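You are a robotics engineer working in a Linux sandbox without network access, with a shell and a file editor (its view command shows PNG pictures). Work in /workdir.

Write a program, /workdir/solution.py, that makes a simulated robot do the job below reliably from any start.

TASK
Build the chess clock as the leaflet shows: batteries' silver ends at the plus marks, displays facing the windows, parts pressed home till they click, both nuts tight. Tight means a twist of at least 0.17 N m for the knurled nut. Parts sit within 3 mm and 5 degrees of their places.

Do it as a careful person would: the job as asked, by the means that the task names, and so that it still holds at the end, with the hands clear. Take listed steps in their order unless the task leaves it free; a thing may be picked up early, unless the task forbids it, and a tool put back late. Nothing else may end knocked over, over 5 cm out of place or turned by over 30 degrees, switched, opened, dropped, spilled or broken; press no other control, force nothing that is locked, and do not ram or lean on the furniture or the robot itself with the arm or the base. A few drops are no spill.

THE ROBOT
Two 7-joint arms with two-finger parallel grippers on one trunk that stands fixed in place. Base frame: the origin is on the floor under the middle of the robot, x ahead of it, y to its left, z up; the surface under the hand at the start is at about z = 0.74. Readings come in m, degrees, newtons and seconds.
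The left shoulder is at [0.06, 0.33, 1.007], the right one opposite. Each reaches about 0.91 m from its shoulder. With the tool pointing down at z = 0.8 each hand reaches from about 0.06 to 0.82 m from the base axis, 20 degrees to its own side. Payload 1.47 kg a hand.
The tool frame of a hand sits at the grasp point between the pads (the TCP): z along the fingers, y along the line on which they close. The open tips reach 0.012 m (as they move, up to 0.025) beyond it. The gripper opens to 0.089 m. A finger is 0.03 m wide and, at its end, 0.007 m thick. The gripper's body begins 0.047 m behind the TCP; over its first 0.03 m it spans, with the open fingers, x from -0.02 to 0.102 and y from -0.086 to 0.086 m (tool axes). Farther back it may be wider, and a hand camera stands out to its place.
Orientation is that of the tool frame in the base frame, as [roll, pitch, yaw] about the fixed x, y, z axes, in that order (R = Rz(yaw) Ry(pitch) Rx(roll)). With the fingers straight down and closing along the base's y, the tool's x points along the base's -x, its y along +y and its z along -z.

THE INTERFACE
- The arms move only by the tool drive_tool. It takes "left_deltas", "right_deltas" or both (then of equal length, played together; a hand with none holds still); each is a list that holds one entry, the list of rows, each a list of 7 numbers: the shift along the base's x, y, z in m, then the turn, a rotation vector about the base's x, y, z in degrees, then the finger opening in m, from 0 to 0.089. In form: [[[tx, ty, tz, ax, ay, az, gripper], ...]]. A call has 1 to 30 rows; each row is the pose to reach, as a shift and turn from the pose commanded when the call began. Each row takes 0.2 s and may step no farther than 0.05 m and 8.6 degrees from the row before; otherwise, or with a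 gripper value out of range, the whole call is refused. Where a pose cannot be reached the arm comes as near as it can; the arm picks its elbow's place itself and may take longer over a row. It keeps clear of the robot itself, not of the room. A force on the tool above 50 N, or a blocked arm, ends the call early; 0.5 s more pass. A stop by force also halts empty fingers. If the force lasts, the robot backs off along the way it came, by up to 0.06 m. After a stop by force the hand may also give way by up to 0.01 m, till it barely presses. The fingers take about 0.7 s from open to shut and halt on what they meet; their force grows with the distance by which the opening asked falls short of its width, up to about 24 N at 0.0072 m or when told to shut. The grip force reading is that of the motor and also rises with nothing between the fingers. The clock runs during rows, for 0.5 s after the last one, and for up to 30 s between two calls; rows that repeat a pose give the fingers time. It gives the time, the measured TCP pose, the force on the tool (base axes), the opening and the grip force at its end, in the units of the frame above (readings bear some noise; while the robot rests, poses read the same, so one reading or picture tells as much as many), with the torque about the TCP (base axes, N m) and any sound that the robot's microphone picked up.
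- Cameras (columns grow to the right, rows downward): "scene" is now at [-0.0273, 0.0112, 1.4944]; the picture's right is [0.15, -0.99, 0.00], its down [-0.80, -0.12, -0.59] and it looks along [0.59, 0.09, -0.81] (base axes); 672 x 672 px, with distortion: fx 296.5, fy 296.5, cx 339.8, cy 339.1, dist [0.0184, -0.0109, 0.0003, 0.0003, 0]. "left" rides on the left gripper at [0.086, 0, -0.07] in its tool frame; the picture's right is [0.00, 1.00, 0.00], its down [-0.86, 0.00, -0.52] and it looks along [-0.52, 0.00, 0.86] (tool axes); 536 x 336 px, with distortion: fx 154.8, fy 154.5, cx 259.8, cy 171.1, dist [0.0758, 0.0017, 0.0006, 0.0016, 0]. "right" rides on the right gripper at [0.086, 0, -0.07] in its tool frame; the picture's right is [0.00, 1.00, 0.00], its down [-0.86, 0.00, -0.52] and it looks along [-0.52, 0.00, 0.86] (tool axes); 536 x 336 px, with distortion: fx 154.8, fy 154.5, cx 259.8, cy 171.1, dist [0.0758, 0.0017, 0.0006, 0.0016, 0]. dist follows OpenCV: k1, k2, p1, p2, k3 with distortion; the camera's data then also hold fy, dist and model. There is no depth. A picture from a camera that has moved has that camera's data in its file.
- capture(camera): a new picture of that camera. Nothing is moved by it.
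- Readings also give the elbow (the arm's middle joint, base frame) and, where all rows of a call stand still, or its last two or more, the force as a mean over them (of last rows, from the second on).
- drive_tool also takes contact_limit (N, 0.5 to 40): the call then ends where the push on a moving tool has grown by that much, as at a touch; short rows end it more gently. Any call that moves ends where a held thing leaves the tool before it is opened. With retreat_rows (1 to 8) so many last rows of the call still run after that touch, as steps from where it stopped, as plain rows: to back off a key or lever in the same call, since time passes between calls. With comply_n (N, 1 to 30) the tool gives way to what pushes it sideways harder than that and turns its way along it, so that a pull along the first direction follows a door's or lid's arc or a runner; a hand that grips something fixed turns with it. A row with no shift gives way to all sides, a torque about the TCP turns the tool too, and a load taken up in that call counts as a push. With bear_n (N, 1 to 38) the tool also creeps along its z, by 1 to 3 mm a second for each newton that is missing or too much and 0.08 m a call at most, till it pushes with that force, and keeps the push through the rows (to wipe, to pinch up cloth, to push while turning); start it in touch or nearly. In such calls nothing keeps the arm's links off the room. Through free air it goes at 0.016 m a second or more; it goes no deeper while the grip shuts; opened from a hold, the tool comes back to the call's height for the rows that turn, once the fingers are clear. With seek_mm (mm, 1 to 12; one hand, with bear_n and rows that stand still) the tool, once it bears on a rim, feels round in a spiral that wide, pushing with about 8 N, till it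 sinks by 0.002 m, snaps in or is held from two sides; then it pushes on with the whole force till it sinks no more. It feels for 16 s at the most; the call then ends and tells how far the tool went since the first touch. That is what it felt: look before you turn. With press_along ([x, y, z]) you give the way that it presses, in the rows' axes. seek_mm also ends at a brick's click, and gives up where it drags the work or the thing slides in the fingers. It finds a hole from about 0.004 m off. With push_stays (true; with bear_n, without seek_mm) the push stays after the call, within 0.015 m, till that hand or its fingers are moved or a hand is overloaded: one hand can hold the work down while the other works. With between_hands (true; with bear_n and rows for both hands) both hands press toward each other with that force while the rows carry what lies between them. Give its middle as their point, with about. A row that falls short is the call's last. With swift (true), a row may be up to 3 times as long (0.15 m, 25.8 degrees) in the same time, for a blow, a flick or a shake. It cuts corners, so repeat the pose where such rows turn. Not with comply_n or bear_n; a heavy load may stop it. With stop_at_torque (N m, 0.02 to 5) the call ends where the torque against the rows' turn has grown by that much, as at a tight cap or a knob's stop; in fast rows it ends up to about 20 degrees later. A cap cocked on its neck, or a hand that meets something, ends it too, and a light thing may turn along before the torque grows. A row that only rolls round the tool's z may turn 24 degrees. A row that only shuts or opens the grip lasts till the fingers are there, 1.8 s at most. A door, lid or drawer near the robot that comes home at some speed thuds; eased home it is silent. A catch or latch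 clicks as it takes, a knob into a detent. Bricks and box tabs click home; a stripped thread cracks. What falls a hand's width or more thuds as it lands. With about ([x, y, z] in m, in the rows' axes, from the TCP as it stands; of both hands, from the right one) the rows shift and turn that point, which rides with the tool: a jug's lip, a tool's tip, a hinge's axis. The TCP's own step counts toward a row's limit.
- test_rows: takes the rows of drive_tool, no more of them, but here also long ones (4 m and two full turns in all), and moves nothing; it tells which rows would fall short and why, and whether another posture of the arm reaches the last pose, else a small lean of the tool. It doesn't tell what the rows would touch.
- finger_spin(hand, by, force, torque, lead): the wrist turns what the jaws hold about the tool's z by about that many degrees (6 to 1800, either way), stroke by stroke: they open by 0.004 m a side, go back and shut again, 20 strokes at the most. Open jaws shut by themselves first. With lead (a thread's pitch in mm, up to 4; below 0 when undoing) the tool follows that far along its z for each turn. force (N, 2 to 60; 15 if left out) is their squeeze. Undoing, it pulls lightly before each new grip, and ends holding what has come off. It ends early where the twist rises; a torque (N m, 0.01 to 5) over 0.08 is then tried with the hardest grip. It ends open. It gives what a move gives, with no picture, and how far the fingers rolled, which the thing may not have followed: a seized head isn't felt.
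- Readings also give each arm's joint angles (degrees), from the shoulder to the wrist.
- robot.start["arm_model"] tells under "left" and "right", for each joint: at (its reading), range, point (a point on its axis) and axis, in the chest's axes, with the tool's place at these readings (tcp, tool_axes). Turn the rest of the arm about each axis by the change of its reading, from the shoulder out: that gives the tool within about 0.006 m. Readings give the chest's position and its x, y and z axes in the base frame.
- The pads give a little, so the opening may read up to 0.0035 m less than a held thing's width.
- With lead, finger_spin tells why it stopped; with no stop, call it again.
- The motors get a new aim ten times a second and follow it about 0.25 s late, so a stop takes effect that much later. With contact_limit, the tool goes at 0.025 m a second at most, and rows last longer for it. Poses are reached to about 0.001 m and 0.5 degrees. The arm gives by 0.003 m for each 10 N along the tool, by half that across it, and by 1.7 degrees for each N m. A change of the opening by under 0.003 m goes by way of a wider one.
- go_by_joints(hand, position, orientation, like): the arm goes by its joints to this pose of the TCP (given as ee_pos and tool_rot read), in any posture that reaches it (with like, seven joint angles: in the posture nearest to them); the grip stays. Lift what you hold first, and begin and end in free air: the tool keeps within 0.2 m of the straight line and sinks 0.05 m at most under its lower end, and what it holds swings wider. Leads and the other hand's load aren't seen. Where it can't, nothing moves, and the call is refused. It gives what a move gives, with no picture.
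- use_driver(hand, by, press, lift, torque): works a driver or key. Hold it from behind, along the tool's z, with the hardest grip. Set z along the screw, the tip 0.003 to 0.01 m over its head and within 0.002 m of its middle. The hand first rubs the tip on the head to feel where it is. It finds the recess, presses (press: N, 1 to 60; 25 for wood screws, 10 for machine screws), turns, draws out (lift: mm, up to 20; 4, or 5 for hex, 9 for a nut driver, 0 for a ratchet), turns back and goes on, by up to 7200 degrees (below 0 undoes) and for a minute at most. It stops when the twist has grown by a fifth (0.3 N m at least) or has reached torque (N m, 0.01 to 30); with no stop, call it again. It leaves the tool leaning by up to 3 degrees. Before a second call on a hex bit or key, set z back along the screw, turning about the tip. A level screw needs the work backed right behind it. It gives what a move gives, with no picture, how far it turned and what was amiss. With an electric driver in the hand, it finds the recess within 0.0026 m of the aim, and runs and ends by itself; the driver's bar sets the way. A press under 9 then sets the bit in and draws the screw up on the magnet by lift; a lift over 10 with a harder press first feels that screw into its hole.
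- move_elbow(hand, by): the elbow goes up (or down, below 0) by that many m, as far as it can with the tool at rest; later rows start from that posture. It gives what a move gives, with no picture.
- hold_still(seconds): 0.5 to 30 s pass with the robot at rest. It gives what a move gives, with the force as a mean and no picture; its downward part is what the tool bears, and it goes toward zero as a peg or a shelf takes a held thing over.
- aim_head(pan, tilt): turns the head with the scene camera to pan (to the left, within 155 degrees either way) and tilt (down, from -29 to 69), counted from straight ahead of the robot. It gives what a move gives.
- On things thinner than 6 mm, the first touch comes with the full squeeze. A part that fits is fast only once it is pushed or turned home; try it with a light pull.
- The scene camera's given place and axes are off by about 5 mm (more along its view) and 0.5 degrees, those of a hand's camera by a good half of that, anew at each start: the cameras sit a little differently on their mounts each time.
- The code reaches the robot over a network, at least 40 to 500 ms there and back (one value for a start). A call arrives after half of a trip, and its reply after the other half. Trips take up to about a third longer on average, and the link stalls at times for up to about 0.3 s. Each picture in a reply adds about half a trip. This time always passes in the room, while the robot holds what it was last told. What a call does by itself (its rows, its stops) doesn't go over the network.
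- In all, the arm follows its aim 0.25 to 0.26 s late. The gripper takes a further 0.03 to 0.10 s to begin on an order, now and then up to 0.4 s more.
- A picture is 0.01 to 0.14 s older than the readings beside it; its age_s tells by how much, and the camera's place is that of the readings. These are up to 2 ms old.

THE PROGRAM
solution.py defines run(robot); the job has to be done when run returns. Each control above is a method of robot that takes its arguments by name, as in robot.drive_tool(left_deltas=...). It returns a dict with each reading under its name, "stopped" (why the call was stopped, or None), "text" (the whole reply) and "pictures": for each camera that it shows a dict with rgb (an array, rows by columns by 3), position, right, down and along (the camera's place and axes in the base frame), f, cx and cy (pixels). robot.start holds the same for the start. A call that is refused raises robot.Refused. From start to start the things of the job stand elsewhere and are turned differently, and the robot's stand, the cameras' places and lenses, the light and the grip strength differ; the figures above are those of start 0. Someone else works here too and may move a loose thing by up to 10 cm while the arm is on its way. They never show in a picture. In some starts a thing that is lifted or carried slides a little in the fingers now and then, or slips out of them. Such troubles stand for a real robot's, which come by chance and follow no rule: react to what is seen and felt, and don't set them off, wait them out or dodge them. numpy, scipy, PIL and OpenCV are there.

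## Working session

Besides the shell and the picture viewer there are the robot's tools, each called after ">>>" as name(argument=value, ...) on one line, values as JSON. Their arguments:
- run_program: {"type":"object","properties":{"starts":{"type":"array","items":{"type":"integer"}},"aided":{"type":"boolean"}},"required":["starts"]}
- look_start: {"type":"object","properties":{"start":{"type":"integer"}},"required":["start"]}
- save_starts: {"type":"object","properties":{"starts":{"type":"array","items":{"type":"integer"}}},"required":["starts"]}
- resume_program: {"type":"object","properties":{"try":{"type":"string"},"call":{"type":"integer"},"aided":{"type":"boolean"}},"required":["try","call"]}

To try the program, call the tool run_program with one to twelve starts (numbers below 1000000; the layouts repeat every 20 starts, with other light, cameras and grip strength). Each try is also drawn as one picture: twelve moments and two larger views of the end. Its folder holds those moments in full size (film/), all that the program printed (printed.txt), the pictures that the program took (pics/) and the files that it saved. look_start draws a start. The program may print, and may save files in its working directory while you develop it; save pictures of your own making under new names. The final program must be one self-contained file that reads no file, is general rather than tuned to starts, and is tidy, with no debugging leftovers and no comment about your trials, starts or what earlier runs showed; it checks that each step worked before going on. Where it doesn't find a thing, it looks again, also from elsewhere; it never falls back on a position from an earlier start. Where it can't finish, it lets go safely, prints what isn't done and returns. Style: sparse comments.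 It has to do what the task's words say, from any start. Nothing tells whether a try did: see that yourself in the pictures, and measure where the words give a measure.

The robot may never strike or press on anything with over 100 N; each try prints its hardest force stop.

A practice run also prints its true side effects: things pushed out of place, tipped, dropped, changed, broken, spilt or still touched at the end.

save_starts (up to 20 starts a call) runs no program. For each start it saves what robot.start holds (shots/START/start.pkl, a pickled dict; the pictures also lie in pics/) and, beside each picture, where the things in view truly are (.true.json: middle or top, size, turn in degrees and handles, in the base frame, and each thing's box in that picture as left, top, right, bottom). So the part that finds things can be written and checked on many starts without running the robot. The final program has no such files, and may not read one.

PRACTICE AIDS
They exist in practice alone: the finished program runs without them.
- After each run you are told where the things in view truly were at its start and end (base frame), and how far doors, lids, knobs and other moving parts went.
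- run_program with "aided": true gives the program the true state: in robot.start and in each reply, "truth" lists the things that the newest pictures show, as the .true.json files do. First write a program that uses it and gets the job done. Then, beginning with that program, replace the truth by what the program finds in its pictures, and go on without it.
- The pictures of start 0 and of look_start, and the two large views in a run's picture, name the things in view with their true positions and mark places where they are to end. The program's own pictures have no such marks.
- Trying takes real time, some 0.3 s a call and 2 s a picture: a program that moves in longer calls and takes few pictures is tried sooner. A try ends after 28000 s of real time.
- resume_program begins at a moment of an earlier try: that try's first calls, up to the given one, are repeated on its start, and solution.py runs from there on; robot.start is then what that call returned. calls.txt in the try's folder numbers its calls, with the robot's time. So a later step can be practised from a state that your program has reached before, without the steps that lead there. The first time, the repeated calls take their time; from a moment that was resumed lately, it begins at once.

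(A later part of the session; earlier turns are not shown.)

```bash
cd /workdir && cat src/h_job.py
```

```text
# ---------------------------------------------------------------- handling parts

class Handler(Scout):
    """Picks parts up, measures how they are held and changes the hold."""

    def pick(self, thing, grasp):
        if not np.isfinite(grasp.cost):
            raise Defeat('neither hand can get at it')
        hand, root = grasp.hand, thing.carrier or thing
        closing = (thing.pose @ grasp.tool)[:3, 1]
        back = unit(UP - closing[2] * closing)
        self.bring(hand, shift(*0.06 * back) @ thing.pose @ grasp.tool, grasp.opening)
        before = thing.pose
        self.table.update(hand.look(), thing.middle, 0.07)
        if thing.pose is None or apart(thing.shape, before, thing.pose) > 0.012:
            raise Trouble('it is not where it was')
        goal = thing.pose @ grasp.tool
        free = hand.approach(shift(*0.022 * back) @ goal, 0.001) and hand.approach(goal)
        result = self.table.refine(hand.look(), root, root.pose)
        _log('  between', free, round(result.support, 2), result.count, _d(inv(root.pose) @ result.pose))  #dbg
        if result.support < 0.4 and result.count > 40 and not thing.fallen:
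            raise Trouble('it is not between the fingers')
        if free or norm((hand.pose - goal)[:3, 3]) < 0.003:
            hand.grip(0.0)
        slip = (inv(hand.pose) @ goal)[:3, 3]
        _log('gripped', thing.name, hand.read('width'), slip / MM, hand.read('ft_force'))  #dbg
        thing.haunts += [thing.pose] * (thing.carrier is not None)
        if abs(hand.read('width') - grasp.width) > 0.0032:
            hand.grip(grasp.opening)
            thing.lose(fallen=True)
            raise Trouble('the fingers did not close on it')
        thing.put(hand, shift(slip[0], 0, slip[2]) @ grasp.held)
        hand.loaded = True
        hand.go(shift(*0.01 * back) @ hand.aim, shift(*0.02 * back) @ hand.aim, step=0.015)

    def check_hold(self, hand, view):
        """Measures where the part is between the fingers; tells whether it is about where it was."""
        thing = self.load(hand)
        result = fit([(thing.shape, SAME)], thing.place, [(view, hand.pose, self.table.bodies(thing))],
                     np.array([0.001, 0.0008, 0.0004, 0.1, 0.3, 0.4]))
        _log('hold', thing.name, round(result.support, 2), result.count, ((result.pose - thing.place)[:3, 3] / MM).round(1), np.degrees(rotvec_of(result.pose @ inv(thing.place))).round(2), _true(thing.name, carry(hand.pose @ result.pose, thing.shape.middle), hand.pose))  #dbg
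        _show(view, [(thing.shape, hand.pose @ result.pose)], self.table.bodies(thing), 'hold')  #dbg
        steady = result.count < 20 or result.support > 0.45 and apart(thing.shape, thing.place, result.pose) < 0.0027
        if result.support > 0.6 and result.count > 30:
            thing.place = result.pose
        return steady

    def measure(self, thing, shots, steady):
        """Measures from views of another camera how the part is held, widely unless the hold is steady."""
        shape, starts = thing.shape, [thing.place]
        if not steady:
            evidence = [(Evidence(view, carry(frame @ thing.place, shape.middle), 1.3 * shape.radius + 0.012,
                                  shape.radius / 20, []), frame) for view, frame, _ in shots]
            guesses = [shift(z=z) @ turned(thing.place, [0, pitch, 0], 0.02 * UP)
                       for z, pitch in lattice([-0.003, 0.002, 0.008], np.linspace(-0.5, 0.5, 11))]
            starts += climb(lambda T: sum(e.support(shape, frame @ T) for e, frame in evidence), shape, guesses,
                            np.array([0.002, 0, 0.002, 0, 4, 0]), 3)
            starts += [shift(z=z) @ thing.place for z in (-0.002, 0.002, 0.004, 0.006, 0.008)]
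        keyed = thing.name == 'buzzer'
        slack = np.array([0.003, 0.001, 0.003, 0.5, 5, 20 if keyed else 0.5])

        def best_of(places):
            return max((fit([(shape, SAME)], T, shots, slack, (6, 4, 3, 2, 2)) for T in places),
                       key=lambda result: result.support * np.sqrt(result.count))

        best = best_of(starts)
        if keyed:
            best = best_of(best.pose @ pose(yaw=yaw) for yaw in range(0, 90, 15))
        _log('  shown', round(best.support, 2), best.count, _d(inv(thing.place) @ best.pose), _true(thing.name, carry(shots[-1][1] @ best.pose, shape.middle), shots[-1][1]))  #dbg
        for v, F, _ in shots: _show(v, [(shape, F @ best.pose)], [], 'shown')  #dbg
        if best.support > 0.4:
            thing.place = best.pose

    def present(self, hand, steady):
        """Shows the held part to the other hand's camera."""
        thing, watcher = self.load(hand), self.other(hand)
        stage = np.array([0.42, -0.1 * hand.sign, self.table.z + 0.265])
        swings = (78, 102) if thing.shape.radius < 0.025 else (0, 25)
        hand.travel(pose(stage + [0, 0.16 * hand.sign, 0.02], 180 + swings[0] * hand.sign) @ DOWN, self.table.z + 0.2)
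        post = stage - [0, (0.014 + 0.4 * thing.shape.radius * thing.large) * hand.sign, 0.072]
        watcher.travel(pose(post, -90 * hand.sign, 80) @ DOWN, post[2])
        shots = []
        for swing in swings:
            T = pose(stage, 180 + swing * hand.sign) @ DOWN
            part = T @ thing.place
            T = turned(T, unit(np.cross(part[:3, 2], UP)) * np.radians(min(tilt_of(part), 20)))
            hand.go(centred(thing.shape, T @ thing.place, stage) @ inv(thing.place))
            shots.append((watcher.look(), hand.pose, []))
        self.measure(thing, shots, steady)
        hand.go(shift(y=0.12 * hand.sign) @ hand.aim)
        self.park(watcher)

    def hand_over(self, giver, holds):
        """Passes the part to the other hand, which takes it in one of these holds."""
        thing, taker = self.load(giver), self.other(giver)
        width, body = thing.kind.width * MM, gripper(giver.read('width')).points
        body = carry(inv(thing.place), body[body[:, 2] < -0.02])
        options = []
        for rank, held in enumerate(holds):
            cost = rank / 4 - 300 * gripper(width + 0.012).distance(carry(held, body))
            for lean, roll in product((90, 65, 45, 20, 0), range(0, 360, 30)):
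                T = pose(yaw=-90 * giver.sign, pitch=-lean) @ pose(yaw=roll) @ DOWN
                part = centred(thing.shape, T @ thing.place, np.array([0.45, 0, self.table.z + 0.26]))
                options.append((cost + giver.strain(part @ inv(thing.place)) + taker.strain(part @ inv(held)), part, held))
        cost, part, held = min(options, key=first)
        _log('HANDOVER', thing.name, cost, giver.posture(part @ inv(thing.place)).round(2), taker.posture(part @ inv(held)).round(2))  #dbg
        if not np.isfinite(cost):
            return self.set_down(giver)
        self.park(taker)
        giver.travel(part @ inv(thing.place), self.table.z + 0.22)
        ready = part @ inv(held) @ shift(z=-0.04)
        taker.go(shift(y=0.12 * taker.sign) @ ready, ready, opening=width + 0.012)
        self.measure(thing, [(hand.look(), giver.pose, []) for hand in self.hands], True)
        taker.approach(thing.pose @ inv(held))
        taker.grip(0.0)
        _log('  taken', taker.read('width'), _d(inv(taker.pose) @ thing.pose @ inv(held)), taker.read('ft_force'))  #dbg
        taken = abs(taker.read('width') - width) < 0.002
        if taken:
            slip = (inv(taker.pose) @ thing.pose - held)[:3, 3]
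            thing.put(taker, shift(slip[0], 0, slip[2]) @ held)
            taker.loaded = True
        leaver = giver if taken else taker
        leaver.grip(max(leaver.read('width'), 0 if taken else width) + 0.01)
        away = leaver.aim @ shift(z=-0.05)
        leaver.go(away, shift(y=0.1 * leaver.sign) @ away, step=0.015)
        return self.park(leaver)

    def free_spot(self, thing):
        """A clear place on the table that both hands reach."""
        table = self.table
        points = np.concatenate([carry(T, shape.points[::9]) for shape, T in table.bodies(thing)] + [table.surface[~table.bare]])
        spots = table.surface[table.inland(table.surface) > thing.shape.radius + 0.04][::3]
        room = np.array([norm(points[:, :2] - spot[:2]).min() for spot in spots]) - thing.shape.radius
        far = np.max([norm(spots - hand.shoulder) for hand in self.hands], 0)
        return spots[np.argmin(np.maximum(far, 0.68) - 6 * np.minimum(room, 0.04))]

    def set_down(self, hand, sure=False):
        """Puts the held part on a free spot, upright if the hold allows it."""
        thing, opening = self.load(hand), hand.read('width') + 0.008
        spot, planner = self.free_spot(thing), Planner(self.table, thing)
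        options = []
        for yaw, (penalty, attitude) in product(range(0, 360, 30), ((0, SAME), (AWKWARD, DOWN @ thing.place))):
            rest = grounded(thing.shape, centred(thing.shape, pose(yaw=yaw) @ attitude, spot), self.table.z)
            options.append((penalty + planner.cost(hand, rest @ inv(thing.place), opening, 0.08), rest))
        rest = min(options, key=first)[1]
        _log('SETDOWN', thing.name, spot, tilt_of(rest))  #dbg
        self.bring(hand, shift(z=0.035) @ rest @ inv(thing.place))
        hand.lower(0.038, 2.5, 0.002)
        hand.grip(opening)
        thing.put(None, rest)
        if not sure or tilt_of(rest) > 1:
            thing.lose(fallen=True)
        hand.rise(0.06)

    def back_off(self):
        """Lifts the hands off the work and takes note of a part that has left them."""
        for hand in self.hands:
            thing = self.load(hand)
            if thing and (hand.read('width') < 0.002 or not hand.loaded):
                _log('LOST', thing.name, thing.middle)  #dbg
                thing.lose(fallen=True)
                hand.grip(max(hand.opening, 0.004))
            if hand.pose[2, 3] < self.table.z + 0.15:
                hand.rise(self.table.z + 0.16 - hand.pose[2, 3])
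        if norm((self.hands[0].pose - self.hands[1].pose)[:3, 3]) < 0.2:
            for hand in self.hands:
                away = hand.aim @ shift(z=-0.04)
                hand.go(away, shift(y=0.1 * hand.sign) @ away)


# ---------------------------------------------------------------- the job

# The leaflet's steps: part, seat on the board in mm, and turn.
STEPS = [('buzzer', (0, 24, 12), 0), ('timer', (0, -14, 12.4), 90),
         ('battery', (27.5, 42, 12), -90), ('battery', (27.5, -42, 12), -90),
         ('display', (-30, 44, 12), -90), ('display', (-30, -44, 12), -90),
         ('long panel', (39, 0, 10), 90), ('window panel', (-39, 0, 10), 90),
         ('short panel', (0, 86, 10), 0), ('short panel', (0, -86, 10), 0),
         ('top panel', (0, 0, 60), -90), ('nut', (40, 87, 65), 0), ('nut', (40, -87, 65), 0),
         ('white button', (0, 52, 66.5), 0), ('black button', (0, -52, 66.5), 0),
         ('yellow button', (30, 0, 66.5), 0), ('red button', (-30, 0, 66.5), 0)]
THREAD, PITCH = 6, 1.0      # mm
TWISTS = (0.24, 0.24, 0.24, 0.21, 0.21, 0.19)   # N m; less where the fingers slip on the knurl


class Job(Handler):
    def seats(self, thing, seat):
        symmetry = 90 if thing.name == 'buzzer' and thing.carrier else thing.kind.symmetry
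        return [self.board.pose @ seat @ turn for turn in equivalents(symmetry)]

    def gap(self, thing, seat):
        """How far the part still stands above its seat."""
        return (inv(self.board.pose @ seat) @ thing.pose)[2, 3]

    def fetch(self, thing, seat):
        """Picks the part up; one that no hand can take to its seat is first moved nearer."""
        if thing.name == 'top panel':
            self.orient_top(self.look_over(thing.middle), thing)
        planner, seats = Planner(self.table, thing), self.seats(thing, seat)
        grasp = Grasp(np.inf)
        if tilt_of(thing.pose) < 5:
            grasp = planner.best(self.hands, thing.pose, seats, **dict(leans=(0,)) if thing.name == 'nut' else {})
        if grasp.cost > AWKWARD and thing.fallen:
            grasp = min(grasp, planner.rescue(self.hands, thing.pose, seats), key=lambda g: g.cost)
        relayed = grasp.cost > 30 and not thing.fallen
        if relayed:
            spot = self.free_spot(thing)
            grasp = planner.best(self.hands, thing.pose, [pose(spot, yaw) for yaw in range(0, 360, 30)])
        _log('PLAN', thing.name, round(grasp.cost, 2), grasp.hand and (grasp.hand.side, grasp.opening, grasp.hand.posture(thing.pose @ grasp.tool).round(2), _d(grasp.held)), 'RELAY' * bool(relayed))  #dbg
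        self.pick(thing, grasp)
        if relayed:
            self.set_down(grasp.hand, sure=True)

    def align(self, hand, seat, measured):
        """Brings the held part to just above its seat."""
        thing = self.load(hand)
        depth = thing.kind.depth * MM

        def above(height):
            return shift(z=height) @ self.board.pose @ seat @ inv(thing.place)

        high = max(depth + 0.025, 0.09 - seat[2, 3])
        aside = -0.1 * self.board.pose[:3, 0] * (thing.name == 'top panel')
        self.bring(hand, shift(*aside) @ above(high))
        if not self.check_hold(hand, self.follow_board(hand)) and not measured:
            raise Trouble('it has moved in the fingers')
        if apart(thing.shape, thing.pose, above(high) @ thing.place) > 0.006:
            hand.travel(above(high), hand.aim[2, 3])
        hand.approach(above(depth + 0.002), 0.0007 if 'panel' in thing.name else 0.0012)

    def wiggle(self, hand, length, sink=0.0, **options):
        """Rubs the part lightly around on its seat's rim."""
        part, rows = self.load(hand).pose, []
        for t in np.linspace(0, 1, 29)[1:]:
            size = min(1, 5 * t, 5 * (1 - t))
            move = size * length * np.sin(7 * np.pi * t), size * 0.0013 * np.sin(9 * np.pi * t), -sink * np.sqrt(t)
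            rows.append(part @ pose(move, 0.4 * size * np.sin(4 * np.pi * t)) @ inv(part) @ hand.aim)
        hand.drive(rows, **options)

    def slide_in(self, hand, thing, seat):
        """Feels a panel into its grooves or over its studs, and pushes it down."""
        for _ in range(7):
            if hand.lower(0.004, 2.5, 0.0008) or hand.rests():
                _log('  rests', _d(inv(self.board.pose @ seat) @ thing.pose), hand.read('mean force') if not self.rig.reading['stopped'] else '')  #dbg
                self.wiggle(hand, 0.002 if thing.name in WALLS else 0.0013, 0.0015)
            elif self.gap(thing, seat) < thing.kind.depth * MM - 0.004:
                break
        else:
            raise Trouble('it did not enter')
        hand.lower(self.gap(thing, seat) + 0.012, 10, 0.003)
        _log('push', _d(inv(self.board.pose @ seat) @ thing.pose))  #dbg
        if self.gap(thing, seat) > 0.002:
            raise Trouble('it sticks')

    def press_in(self, hand, thing, seat):
        clicks = self.rig.clicks
        hand.drive([hand.aim] * 3, bear_n=14, seek_mm=3, press_along=[0, 0, -1])
        _log('seek', _d(inv(self.board.pose @ seat) @ thing.pose))  #dbg
        if self.rig.clicks == clicks and self.gap(thing, seat) < thing.kind.depth * MM - 0.002:
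            hand.lower(self.gap(thing, seat) + 0.009, 20, 0.001)
            _log('push', _d(inv(self.board.pose @ seat) @ thing.pose))  #dbg
        if self.rig.clicks == clicks:
            raise Trouble('it did not click home')

    def screw_on(self, hand, nut, seat):
        """Sets the nut on its stud and runs it down until it is tight."""
        hand.lower(0.008, 2.5, 0.0006)
        _log('touch', _d(inv(self.board.pose @ seat) @ nut.pose))  #dbg
        for length in (0.0012, 0.002):
            if self.gap(nut, seat) > (THREAD + 1) * MM:
                self.wiggle(hand, length, bear_n=2.5, press_along=[0, 0, -1])
                _log('wiggle', _d(inv(self.board.pose @ seat) @ nut.pose))  #dbg
        if self.gap(nut, seat) > (THREAD + 2) * MM:
            raise Trouble('it did not go on its stud')
        hand.loaded, rolled, wide = False, 0, nut.kind.width * MM + 0.012
        nut.put(self.board, shift(z=THREAD * MM) @ seat)
        for torque in TWISTS:
            centre = nut.pose @ holding(nut.kind, 0, 0)
            if rolled or norm((hand.pose - centre)[:3, 3] * (1, 1, 0.5)) > 0.0016:
                hand.grip(wide)
                hand.approach(turned(centre, np.radians(yaw_of(hand.pose @ inv(centre))) * UP))
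            reply = self.rig.call('finger_spin', hand=hand.side, by=900, lead=PITCH, torque=torque)
            hand.aim, hand.opening = hand.pose, wide
            rolled += reply['fingers rolled']
            nut.put(self.board, shift(z=max(0, THREAD - rolled / 360 * PITCH) * MM) @ seat)
            self.table.track(hand.look(), self.board)
            _log('   nut', rolled, reply['stopped'], _true('nut', nut.middle, SAME))  #dbg
            if 'twist' in (reply['stopped'] or '') and self.gap(nut, seat) < 0.002:
                return
            if hand.read('width') < nut.kind.width * MM:
                break
        hand.rise(0.08)
        self.verify(hand, nut)
        raise Defeat('it does not come tight')

    def verify(self, hand, thing):
        """Makes sure by sight that the part is where it has been put on the board."""
        result = self.table.refine(self.follow_board(hand), thing, thing.pose)
        _log('  verify', thing.name, round(result.support, 2), result.count, round(apart(thing.shape, thing.pose, result.pose) / MM, 1))  #dbg
        if result.count > 40 and (result.support < 0.35 or norm((thing.pose - result.pose)[:3, 3]) > 0.003):
            found = self.survey(thing, thing.middle)
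            if found is not None and norm(carry(found, thing.shape.middle) - thing.middle) > 0.005:
                thing.put(None, found)
                thing.fallen = True
                raise Trouble('it is not in its place')

    def insert(self, hand, seat, measured):
        thing = self.load(hand)
        self.align(hand, seat, measured)
        if thing.name == 'nut':
            self.screw_on(hand, thing, seat)
        else:
            (self.slide_in if 'panel' in thing.name else self.press_in)(hand, thing, seat)
            hand.grip(hand.read('width') + RELEASE)
        thing.put(self.board, seat)
        hand.rise(0.08)
        self.verify(hand, thing)
        _log('DONE', thing.name, 'board', _d(self.board.pose), _true(thing.name, thing.middle, self.board.pose))  #dbg

    def advance(self, thing, seat):
        """Takes the part one stage nearer to its seat, from wherever it is."""
        if thing.carrier not in self.hands:
            if thing.pose is None:
                self.find(thing.carrier or thing)
                _log('FOUND', thing.name, thing.middle, round(tilt_of(thing.pose)), _true(thing.name, thing.middle, SAME))  #dbg
            if 'panel' in thing.name and min(apart(thing.shape, thing.pose, T) for T in self.seats(thing, seat)) < 0.0025:
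                return thing.put(self.board, seat)
            thing.misses = 0
            return self.fetch(thing, seat)
        hand, planner = thing.carrier, Planner(self.table, thing)
        steady = self.check_hold(hand, hand.look()) and not thing.misses
        fitting = planner.placing(hand, thing.place, hand.read('width'), self.seats(thing, seat))[0] < 2 * AWKWARD
        if fitting and thing.misses < 3 and (not steady or thing.name == 'buzzer'):
            self.present(hand, steady)
        cost, goal = planner.placing(hand, thing.place, hand.read('width'), self.seats(thing, seat))
        off_axis = thing.name == 'nut' and (norm(thing.place[:2, 3]) > 0.0025 or tilt_of(thing.place @ DOWN) > 4)
        _log('  onward', steady, round(cost, 1), off_axis)  #dbg
        if cost < 2 * AWKWARD and thing.misses < 3 and not off_axis:
            thing.misses += 1
            return self.insert(hand, inv(self.board.pose) @ goal, not steady)
        holds = planner.free_holds(thing.place, hand.read('width'))
        return self.hand_over(hand, holds) if holds else self.set_down(hand)

    def fit_part(self, thing, seat):
        troubled = False
        thing.haunts = [self.board.pose @ seat]
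        for _ in range(20):
            try:
                if troubled:
                    self.back_off()
                troubled = False
                if thing.carrier is self.board:
                    return
                self.advance(thing, seat)
            except Trouble as trouble:
                print(f'The {thing.name}: {trouble}.')
                _log('TROUBLE', thing.name, trouble)  #dbg
                troubled = True
        raise Defeat('too many attempts have failed')

    def withdraw(self):
        """Lets go of whatever is held and takes the hands away."""
        with suppress(Trouble):
            self.back_off()
        for hand in sorted(self.hands, key=lambda h: not h.loaded):
            with suppress(Trouble):
                if hand.loaded:
                    self.set_down(hand)
                self.park(hand)

    def build(self):
        steps = list(STEPS)
        try:
            self.prepare()
            while steps:
                name, at, yaw = steps[0]
                thing = next(t for t in self.table.things if t.name == name and t.carrier is not self.board)
                self.fit_part(thing, pose(np.array(at) * MM, 90 * self.plus_side(at[1]) if name == 'battery' else yaw))
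                del steps[0]
            print('The clock is built.')
        except (Trouble, Defeat) as reason:
            print(f'Stopped at the {steps[0][0]}: {reason}. Not fitted:', ', '.join(step[0] for step in steps))
        self.withdraw()


def run(robot):
    Job(robot).build()
```

```bash
cd /workdir && cat ev sl; cat ex/mk.py; ls keep keep/016 ex
```

```text
#!/bin/bash
# ev RUN START...: events
r=$1; shift
for s in $*; do echo "== $s"; grep -h "DROP\|TROUBLE\|FOUND\|HANDOVER\|SETDOWN\|Stopped\|DEFEAT\|Error\|RELAY\|taken${M:+\|$M}" keep/$r/${r}_start$s/log.txt | sed 's/  */ /g; s/board .*true/true/; s/\(\.[0-9][0-9][0-9]\)[0-9]*/\1/g; s/true-est/e/; s/\(HANDOVER [a-z ]*\).*/\1/; s/\(taken [0-9.]*\).*/\1/;s/\(PLAN [a-z ]*[0-9.]*\).*RELAY/\1 RELAY/' | cut -c1-110 | awk '{k=$0; sub(/^\[[0-9]*\]/,"",k); if (k!=p && k!=q) print; q=p; p=k}'; done
#!/bin/bash
# sl RUN START from to [width]: log slice
awk -v a=$3 -v b=$4 '{ if (match($0,/\[[0-9]+\]/)) n=substr($0,RSTART+1,RLENGTH-2)+0; if (n>=a && n<=b) print }' keep/$1/$1_start$2/log.txt | grep -v "${X:-track\|go_by_\|option\|orient}" | sed "s/the [a-z]* tool went since the first touch/went/; s/it sank and bears again, or is held from two sides/sank/; s/drive_ //; s/array//; s/  */ /g" | ./f ${5:-200}
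"""python3 ex/mk.py 'PLANS dict' seed 'where list': dev build + drop hook"""
import sys,os;sys.path[:0]=['/workdir'];import tl
os.system('./build.sh')
ys={s:list(tl.start(s)['left_ee_pos'])+list(tl.start(s)['right_ee_pos']) for s in range(20)}
open('solution.py','a').write(f'\n_YS={ys}\n_PLANS={sys.argv[1]}\n_SEED={sys.argv[2]}\n_WHERE={sys.argv[3]}\n'+open('ex/x_drop.py').read())
ex:
ba0.py
ba1.pkl
ba1.py
ba1_a.pkl
ba1_b.pkl
base.py
dims.py
drift.py
fallen1.pkl
fallen5.pkl
fell.py
jj.py
mk.py
pv.py
reach.py
replay.py
res0.py
seeks.py
shows.py
slides.py
src_014
t_buz.py
t_buz2.py
t_cal.py
t_cal2.py
t_chart.py
t_col.py
t_dims.py
t_ev.py
t_fing.py
t_flip.py
t_plan.py
t_plus.py
t_res.py
t_res2.py
t_resc.py
t_scene.py
t_surv.py
tab.py
top.py
tq.py
vis0.py
x_drop.py
x_settle.py

keep:
004
005a
005b
006
008
009
010
012
013
014
016

keep/016:
016_start1
016_start11
016_start12
016_start13
016_start16
016_start19
016_start2
016_start4
016_start5
016_start7
016_start8
016_start9
# notes
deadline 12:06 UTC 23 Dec
```

```bash
cd /workdir && ./ev 016 9 12 19 | cut -c1-220 | head -120
```

```text
== 9
[83] TROUBLE buzzer it has left the fingers
[92] FOUND buzzer [0.561 0.054 0.748] 0 e [ 0.2 -0.8 -0.2]
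[280] TROUBLE window panel it did not enter
[292] SETDOWN window panel [ 0.538 -0.437 0.74 ] 0.0
[293] TROUBLE window panel the left hand did not arrive: out of reach
Stopped at the window panel: too many attempts have failed. Not fitted: window panel, short panel, short panel
[327] SETDOWN window panel [ 0.538 -0.437 0.74 ] 0.0
== 12
[113] TROUBLE timer it did not click home
[146] SETDOWN timer [ 0.466 -0.136 0.739] 0.0
[160] FOUND timer [ 0.466 -0.135 0.746] 0 e [0.5 0.2 0.8]
[199] TROUBLE battery it did not click home
[236] TROUBLE battery it has left the fingers
[246] FOUND battery [0.655 0.033 0.765 ] 4 e [ 0.2 -0. 0. ]
[262] TROUBLE battery it did not click home
[298] SETDOWN battery [ 0.474 -0.144 0.739] 0.0
[303] TROUBLE battery the left hand did not arrive: out of reach
Stopped at the battery: it is nowhere to be seen. Not fitted: battery, battery, display, display, long panel, 
== 19
Stopped at the buzzer: the left hand did not arrive: out of reach. Not fitted: buzzer, timer, battery, battery
```

```bash
cd /workdir && ./sl 016 12 85 300 170 | grep -v "settled\|resolve" | head -90
```

```text
[85] shown 0.87 143 -1.27 -0.26 0.82 -0.42 -1.39 31.48 true-est [-0.4 -0.3 -0.2]
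[88] onward True 10.0 False
[91] hold buzzer 0.93 54 [ 0.1 -1.3 0.1] [-0. 0.02 -0. ] true-est [-0.6 0.5 -0.1]
 [93] r seek F[1.2, 0.7, 1.2] w0.0146 went: [-0.0003, -0.0001, -0.0007] | heard: snap | r3: sank; the commanded pose is now the measured one
[93] seek 0.15 0.43 1.38 0.63 -0.63 -0.47
[96] verify buzzer 1.0 79 0.4
[96] DONE buzzer board 634.23 -0.07 739.62 0.00 0.00 0.21 true-est [0.9 0.1 1.2]
[96] PLAN timer 10.41 ('right', 0.032, ([ 0.75, -0.04, 0.77, 74.47, 9.04, -7.92]), '14.69 0.00 30.89 -0.00 -172.00 -0.00') 
[104] between True 0.79 214 0.49 0.04 0.01
[105] gripped timer 0.0158 [-0.3438 -0.2999 -0.8306] [-0.2, 0.1, 0.2]
[107] hold timer 0.53 177 [-0.9 0.1 -0.1] [-0.01 0.01 0.14] true-est [-0.1 0.5 -1. ]
[107] onward True 2.3 False
[110] hold timer 0.55 172 [-1.7 -0.4 -0.3] [-0.01 0.01 -0.01] true-est [0.2 0.4 0.3]
 [112] r seek F[0.7, -1.3, -0.1] w0.0158 went: [-0.0032, -0.003, -0.0049] | r3: sank; the commanded pose is now the measured one
[112] seek 1.52 -2.30 0.86 0.20 1.60 0.01
[113] push 1.41 -2.14 0.80 0.20 1.80 0.21
The timer: it did not click home.
[113] TROUBLE timer it did not click home
[115] hold timer 0.63 176 [-1.7 -0.1 -0.2] [-0.01 0.02 0.03] true-est [0.4 0.7 0.1]
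[123] shown 0.48 276 -1.17 1.65 0.49 0.37 -0.92 0.16 true-est [-0.3 -1.3 0.6]
[126] onward False 6.3 False
[129] hold timer 0.55 211 [-1. -1.6 -0.1] [-0. 0.07 0.08] true-est [-0.4 0.4 0.9]
 [132] r seek F[-0.8, -2.2, 7.6] w0.0158 went: [-0.0041, -0.0037, -0.003]
[132] seek 2.32 -4.10 1.86 -0.52 1.10 0.52
 [133] r {cl: 20} F[-2.1, -1.2, 1.9] w0.0158 r11: CONTACT
[133] push 2.12 -4.05 1.83 -0.71 1.50 -0.30
The timer: it did not click home.
[133] TROUBLE timer it did not click home
[135] hold timer 0.6 211 [-0.8 -1.5 -0.1] [-0.01 0.06 0.08] true-est [-0.3 -0.3 0.4]
[143] shown 0.49 291 1.44 0.35 0.65 0.26 -1.16 0.05 true-est [ 1.6 -1.4 0.8]
[146] onward False inf False
[146] SETDOWN timer [ 0.4666 -0.1363 0.7396] 0.0
 [149] r {cl: 2.5} F[0.2, 0.7, 0.6] w0.0158 r19: CONTACT
[160] FOUND timer [ 0.4665 -0.1352 0.7462] 0 true-est [0.5 0.2 0.8]
[160] PLAN timer 3.5 ('right', 0.032, ([ 0.46, -0.14, 0.77, 184.61, -0. , 0. ]), '6.50 0.00 30.99 -0.00 -180.00 -0.00') 
[166] between True 0.9 233 -0.05 0.12 -0.27
[167] gripped timer 0.016 [-0.2122 -0.2654 0.2461] [0.7, -0.4, 0.5]
[169] hold timer 0.8 197 [-0.5 0.4 0.1] [ 0. 0.08 -0.02] true-est [ 0.5 -0.6 -0.3]
[169] onward True 2.4 False
[171] hold timer 0.71 191 [ 0.3 -0.5 0. ] [-0. 0.06 -0.07] true-est [ 0.7 0.5 -0.2]
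 [174] r seek F[0.7, 0.8, -0.4] w0.016 went: [0.0001, -0.0005, -0.0045] | heard: snap | r3: sank; the commanded pose is now the measured one
[174] seek -0.35 0.52 -0.23 0.20 0.83 0.68
[177] verify timer 1.0 142 0.5
[177] DONE timer board 628.04 -16.19 739.62 0.00 0.00 0.28 true-est [-0.1 0.2 0.4]
[177] plus [-0.71 -0.85 -0.77 -0.81 -0.62 nan nan -0.85 -0.96 -0.67 -0.65 -0.77]
[177] PLAN battery 20.15 ('left', 0.03, ([ 0.59, 0.36, 0.77, 141.49, 0. , 0. ]), '0.00 0.00 29.36 -0.00 -180.00 -0.00') 
[190] between True 0.68 187 0.61 0.62 1.61
[191] gripped battery 0.0141 [-0.0812 -0.7948 0.4195] [-0.3, -0.6, 0.6]
[193] hold battery 0.94 96 [-0.3 0.5 0.2] [0. 0.08 0.01] true-est [ 0.8 -0.2 -0.6]
[193] onward True 21.8 False
[196] hold battery 0.52 125 [-0.2 -0.2 -0.1] [0. 0.01 0.12] true-est [ 0.8 -0.2 -0.9]
 [198] l seek F[0.1, 0.0, 0.6] w0.0141 went: [0.0001, -0.0002, -0.0082] | r3: sank; the commanded pose is now the measured one
[198] seek 0.61 0.81 3.71 -0.82 1.77 1.52
 [199] l {cl: 20} F[-0.2, -0.2, 0.9] w0.0141 r13: CONTACT
[199] push 0.61 0.91 3.71 -0.82 1.77 1.52
The battery: it did not click home.
[199] TROUBLE battery it did not click home
[201] hold battery 0.55 107 [-0.1 -0.6 -0. ] [-0. 0.02 -0.05] true-est [ 0.4 -0.4 -1. ]
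[208] shown 0.87 130 -0.70 -0.81 -0.28 0.00 -0.26 -0.11 true-est [-0.3 0.9 -0.8]
[213] onward False 17.0 False
[215] hold battery 0.69 90 [-0.6 0.1 -0.1] [-0. 0.02 0.01] true-est [ 0.6 -0.1 -0.9]
 [217] l seek F[-0.3, -0.2, 1.2] w0.0141 went: [0.0, 0.0008, -0.0053] | r3: sank; the commanded pose is now the measured one
[217] seek 0.65 0.50 2.84 -0.42 0.84 2.36
 [218] l {cl: 20} F[-1.2, -0.6, 1.9] w0.0141 r13: CONTACT
[218] push 0.65 0.60 2.84 -0.42 0.84 2.46
The battery: it did not click home.
[218] TROUBLE battery it did not click home
[220] hold battery 0.58 113 [-0.1 0. -0. ] [-0. 0.02 -0.03] true-est [ 0.9 -0.1 -0.3]
[227] shown 0.75 126 -0.56 -0.56 -0.35 0.00 -0.03 0.00 true-est [-0.4 0.8 -0.8]
[230] onward False 14.0 False
[232] hold battery 0.68 87 [-1. 0.2 -0.2] [ 0. -0.01 -0.07] true-est [ 0.9 0.5 -1.4]
 [234] l seek F[0.6, 0.0, 0.9] w0.0141 went: [0.0024, 0.0067, -0.0055] | r3: sank; the commanded pose is now the measured one
[234] seek -4.41 3.09 2.90 -0.41 0.29 2.89
 [235] l {cl: 20} F[-0.3, 0.7, -0.2] w0.0141 r13: CONTACT
[235] push -4.46 3.19 2.90 -0.41 0.39 2.89
The battery: it did not click home.
[235] TROUBLE battery it did not click home
 [236] l {} F[0.1, -0.8, 2.0] w0.0 r8: the held thing left the tool; the commanded pose is now the measured one
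The battery: it has left the fingers.
[236] TROUBLE battery it has left the fingers
[236] LOST battery [0.6573 0.031 0.8565]
[246] FOUND battery [0.6558 0.033 0.765 ] 4 true-est [ 0.2 -0. 0. ]
[246] PLAN battery 12.38 ('left', np.float64(0.026000000000000002), ([ 0.66, -0. , 0.79, 122.64, -0. , -0. ]), '-33.66 0.00 30.75 179.87 -0.00 -6.83') 
[254] between True 0.7 33 -0.44 0.00 0.03 0.15 0.00 1.96
[255] gripped battery 0.0137 [-0.1533 -0.3999 -0.3688] [0.0, -0.2, -0.3]
[257] hold battery 0.8 127 [-0.3 -0.1 0. ] [0. 0.09 0.13] true-est [ 0.6 -0.1 -0.3]
[257] onward True 3.8 False
[259] hold battery 0.8 121 [-0.2 0.2 0.1] [0. 0.1 0.12] true-est [ 1. -0.7 -0.5]
 [260] l {cl: 6} F[0.5, 0.2, 0.1] w0.0137 r11: CONTACT
 [261] l seek F[0.7, 0.0, 0.4] w0.0137 went: [0.0017, 0.0006, -0.0296] | r3: sank; the commanded pose is now the measured one
```

```bash
cd /workdir && grep -h "PLAN" keep/016/016_start{2,7,8,9,12,13}/log.txt | awk '{$1=""; print}' | sed 's/array.*\]),//' | sort | cut -c1-90 | awk '{n=$2; if ($3 ~ /[a-z]/) {n=$2" "$3; c=$4} else c=$3; a[n]=a[n]" "c} END {for (k in a) print k":"a[k]}'; cat ex/t_plan.py; cat tl.py
```

```text
window panel: 4.03 4.04 4.12 4.17 4.19
battery: 12.38 20.15 21.68 7.23 7.23 7.23 7.28 7.28 7.32 7.33 7.33 7.33 7.35 7.41 7.49 7.55 8.87
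display: 1.78 1.83 1.86 1.87 1.89 1.91 1.93 1.93 1.94 1.94
nut: 0.99 1.39 1.4 1.41 1.44 1.44 1.53 1.57 1.6 1.64
red button: 0.99 1.08 1.08 1.38 1.43
yellow button: 1.02 1.11 2.59 5.69
top panel: 1.84 2.01 2.06 3.97 7.63
timer: 10.41 3.47 3.5 3.54 3.62 3.67 4.68 7.35
black button: 1.01 1.06 1.12 1.13 1.25
white button: 0.93 1.19 1.21 2.32
long panel: 2.49 2.5 2.59 3.98 5.67
short panel: 1.06 1.08 1.09 1.1 1.19 1.21 1.22 1.22
buzzer: 2.57 2.66 2.72 2.79 3.08 4.36 4.39
import sys;sys.path[:0]=['/workdir']
import tl
exec(tl.src('abcd'));G=globals()
PAL=np.array([(128,128,128),(0,0,0),(0,160,0),(0,0,255),(255,0,0),(230,160,40),(255,255,255),(90,0,90)],np.uint8)
ims=[]
for s in map(int,sys.argv[1:]):
    rec=tl.record(f'keep/009/009_start{s}');T=Table();v=tl.views(G,rec,'scene',np.zeros(6))[0];T.chart(v)
    im=np.clip(T.plan.rgb*150,0,255).astype(np.uint8);im[T.top==0]//=2
    row=[np.vstack([cv2.resize(x[80:321][::-1,::-1],None,fx=1,fy=1) for x in(im,PAL[T.plan.hue])])]
    vs=tl.views(G,rec,'left',np.zeros(6))[-4:]+tl.views(G,rec,'right',np.zeros(6))[-3::2]
    for v in vs:
        p=Plan(v,np.array([*v.eye[:2],.748]),.24,.002)
        row.append(np.vstack([np.clip(p.rgb*150,0,255).astype(np.uint8)[::-1,::-1],PAL[p.hue][::-1,::-1]]))
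    ims.append(np.hstack(row))
tl.save('a',np.vstack(ims))
import pickle,json,cv2,numpy as np,glob,os
def ray(p,u,v):
    K=np.array([[p['f'],0,p['cx']],[0,p['fy'],p['cy']],[0,0,1.]])
    xy=cv2.undistortPointsIter(np.array([[[u,v]]],float),K,np.array(p['dist'],float),None,None,(3,50,1e-9))[0,0]
    d=xy[0]*np.array(p['right'])+xy[1]*np.array(p['down'])+np.array(p['along'])
    return d/np.linalg.norm(d)
def atz(p,u,v,z):
    d=ray(p,u,v);o=np.array(p['position']);return o+d*(z-o[2])/d[2]
def tri(obs):
    A=np.zeros((3,3));b=np.zeros(3)
    for p,u,v in obs:
        d=ray(p,u,v);M=np.eye(3)-np.outer(d,d);A+=M;b+=M@np.array(p['position'])
    return np.linalg.solve(A,b)
def proj(p,P):
    P=np.asarray(P,float)-np.array(p['position'])
    z=P@np.array(p['along']);x=P@np.array(p['right'])/z;y=P@np.array(p['down'])/z
    k1,k2,p1,p2,k3=p['dist'];r2=x*x+y*y;k=1+k1*r2+k2*r2*r2
    return np.stack([(x*k+2*p1*x*y+p2*(r2+2*x*x))*p['f']+p['cx'],(y*k+p1*(r2+2*y*y)+2*p2*x*y)*p['fy']+p['cy']],-1)
def load(f):
    f=f.replace('.png','');p=json.load(open(f+'.json'));p['rgb']=cv2.imread(f+'.png')[:,:,::-1].copy()
    for k in ('position','right','down','along','dist'):p[k]=np.array(p[k],float)
    return p
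def start(s): return pickle.load(open(f'/workdir/shots/{s}/start.pkl','rb'))
def warp(p,o,ex,ey,w,h,res):
    I,J=np.meshgrid(np.arange(int(h/res))*res,np.arange(int(w/res))*res,indexing='ij')
    uv=proj(p,np.array(o)+J[...,None]*np.array(ex)+I[...,None]*np.array(ey)).astype('f')
    return cv2.remap(p['rgb'],uv[...,0],uv[...,1],cv2.INTER_CUBIC)
def save(n,im): cv2.imwrite('/workdir/v/'+n+'.png',im[:,:,::-1] if im.ndim==3 else im)
def grid(ims,n):
    h=max(i.shape[0] for i in ims);w=max(i.shape[1] for i in ims)
    ims=[np.pad(i,((0,h-i.shape[0]),(0,w-i.shape[1]),(0,0))) for i in ims]
    ims=ims+[np.zeros_like(ims[0])]*(-len(ims)%n)
    return np.vstack([np.hstack(ims[k:k+n]) for k in range(0,len(ims),n)])
def record(d):
    """list of (name,args,reply) with rgb restored"""
    out=[];f=open(d+'/record.pkl','rb')
    try:
        while True: out.append(pickle.load(f))
    except EOFError: pass
    for c in('left','right','scene'):
        fs=sorted(glob.glob(f'{d}/pics/*_{c}.png'),key=lambda s:int(os.path.basename(s).split('_')[0]))
        ps=[o['pictures'][c] for n,a,o in out if c in o['pictures']]
        if len(fs)!=len(ps): print('PIC COUNT',c,len(fs),len(ps))
        for p,x in zip(ps,fs): p['rgb']=cv2.imread(x)[:,:,::-1].copy()
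    return out
def src(*names):
    return ''.join(open(f).read() for f in sorted(glob.glob('/workdir/src/*.py')) if not names or os.path.basename(f)[0] in names[0])
def overlay(G,view,bodies,others=(),k=3,crop=True,pad=14,reach=2):
    pts,g,off,w=G['find_edges'](view,bodies,others,reach)
    im=cv2.resize(np.clip(view.image*(150/view.grey),0,255),None,fx=k,fy=k,interpolation=cv2.INTER_CUBIC)
    im=(255*(np.clip(im,0,255)/255)**.75).astype(np.uint8)
    uv=view.pixels(pts) if len(pts) else np.zeros((0,2))
    for (u,v),o,ww in zip(uv,off,w):
        c=(0,255,0) if abs(o)<.8 and ww>.15 else (255,0,255)
        cv2.circle(im,(int(round((u+.5)*k-.5)),int(round((v+.5)*k-.5))),0 if k<5 else 1,c,-1)
    if crop:
        uv=view.pixels(np.concatenate([G['carry'](T,s.corners) for s,T in bodies]))
        lo=np.clip(uv.min(0)-pad,0,np.array(view.image.shape[1::-1])-10).astype(int)*k;hi=np.maximum(uv.max(0)+pad,10).astype(int)*k
        im=im[lo[1]:hi[1],lo[0]:hi[0]]
    return im
def views(G,rec,cam,mount):
    out=[];o=dict(rec[0][2])
    for n,a,o1 in rec[1:]:
        o.update(o1)
        if cam in o['pictures']:
            rob=[(G['gripper'](o[h+'_width']),G['pose'](o[h+'_ee_pos'],*o[h+'_tool_rot'][::-1])) for h in('left','right')]
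            out.append(G['View'](o['pictures'][cam],mount,rob))
    return out
```

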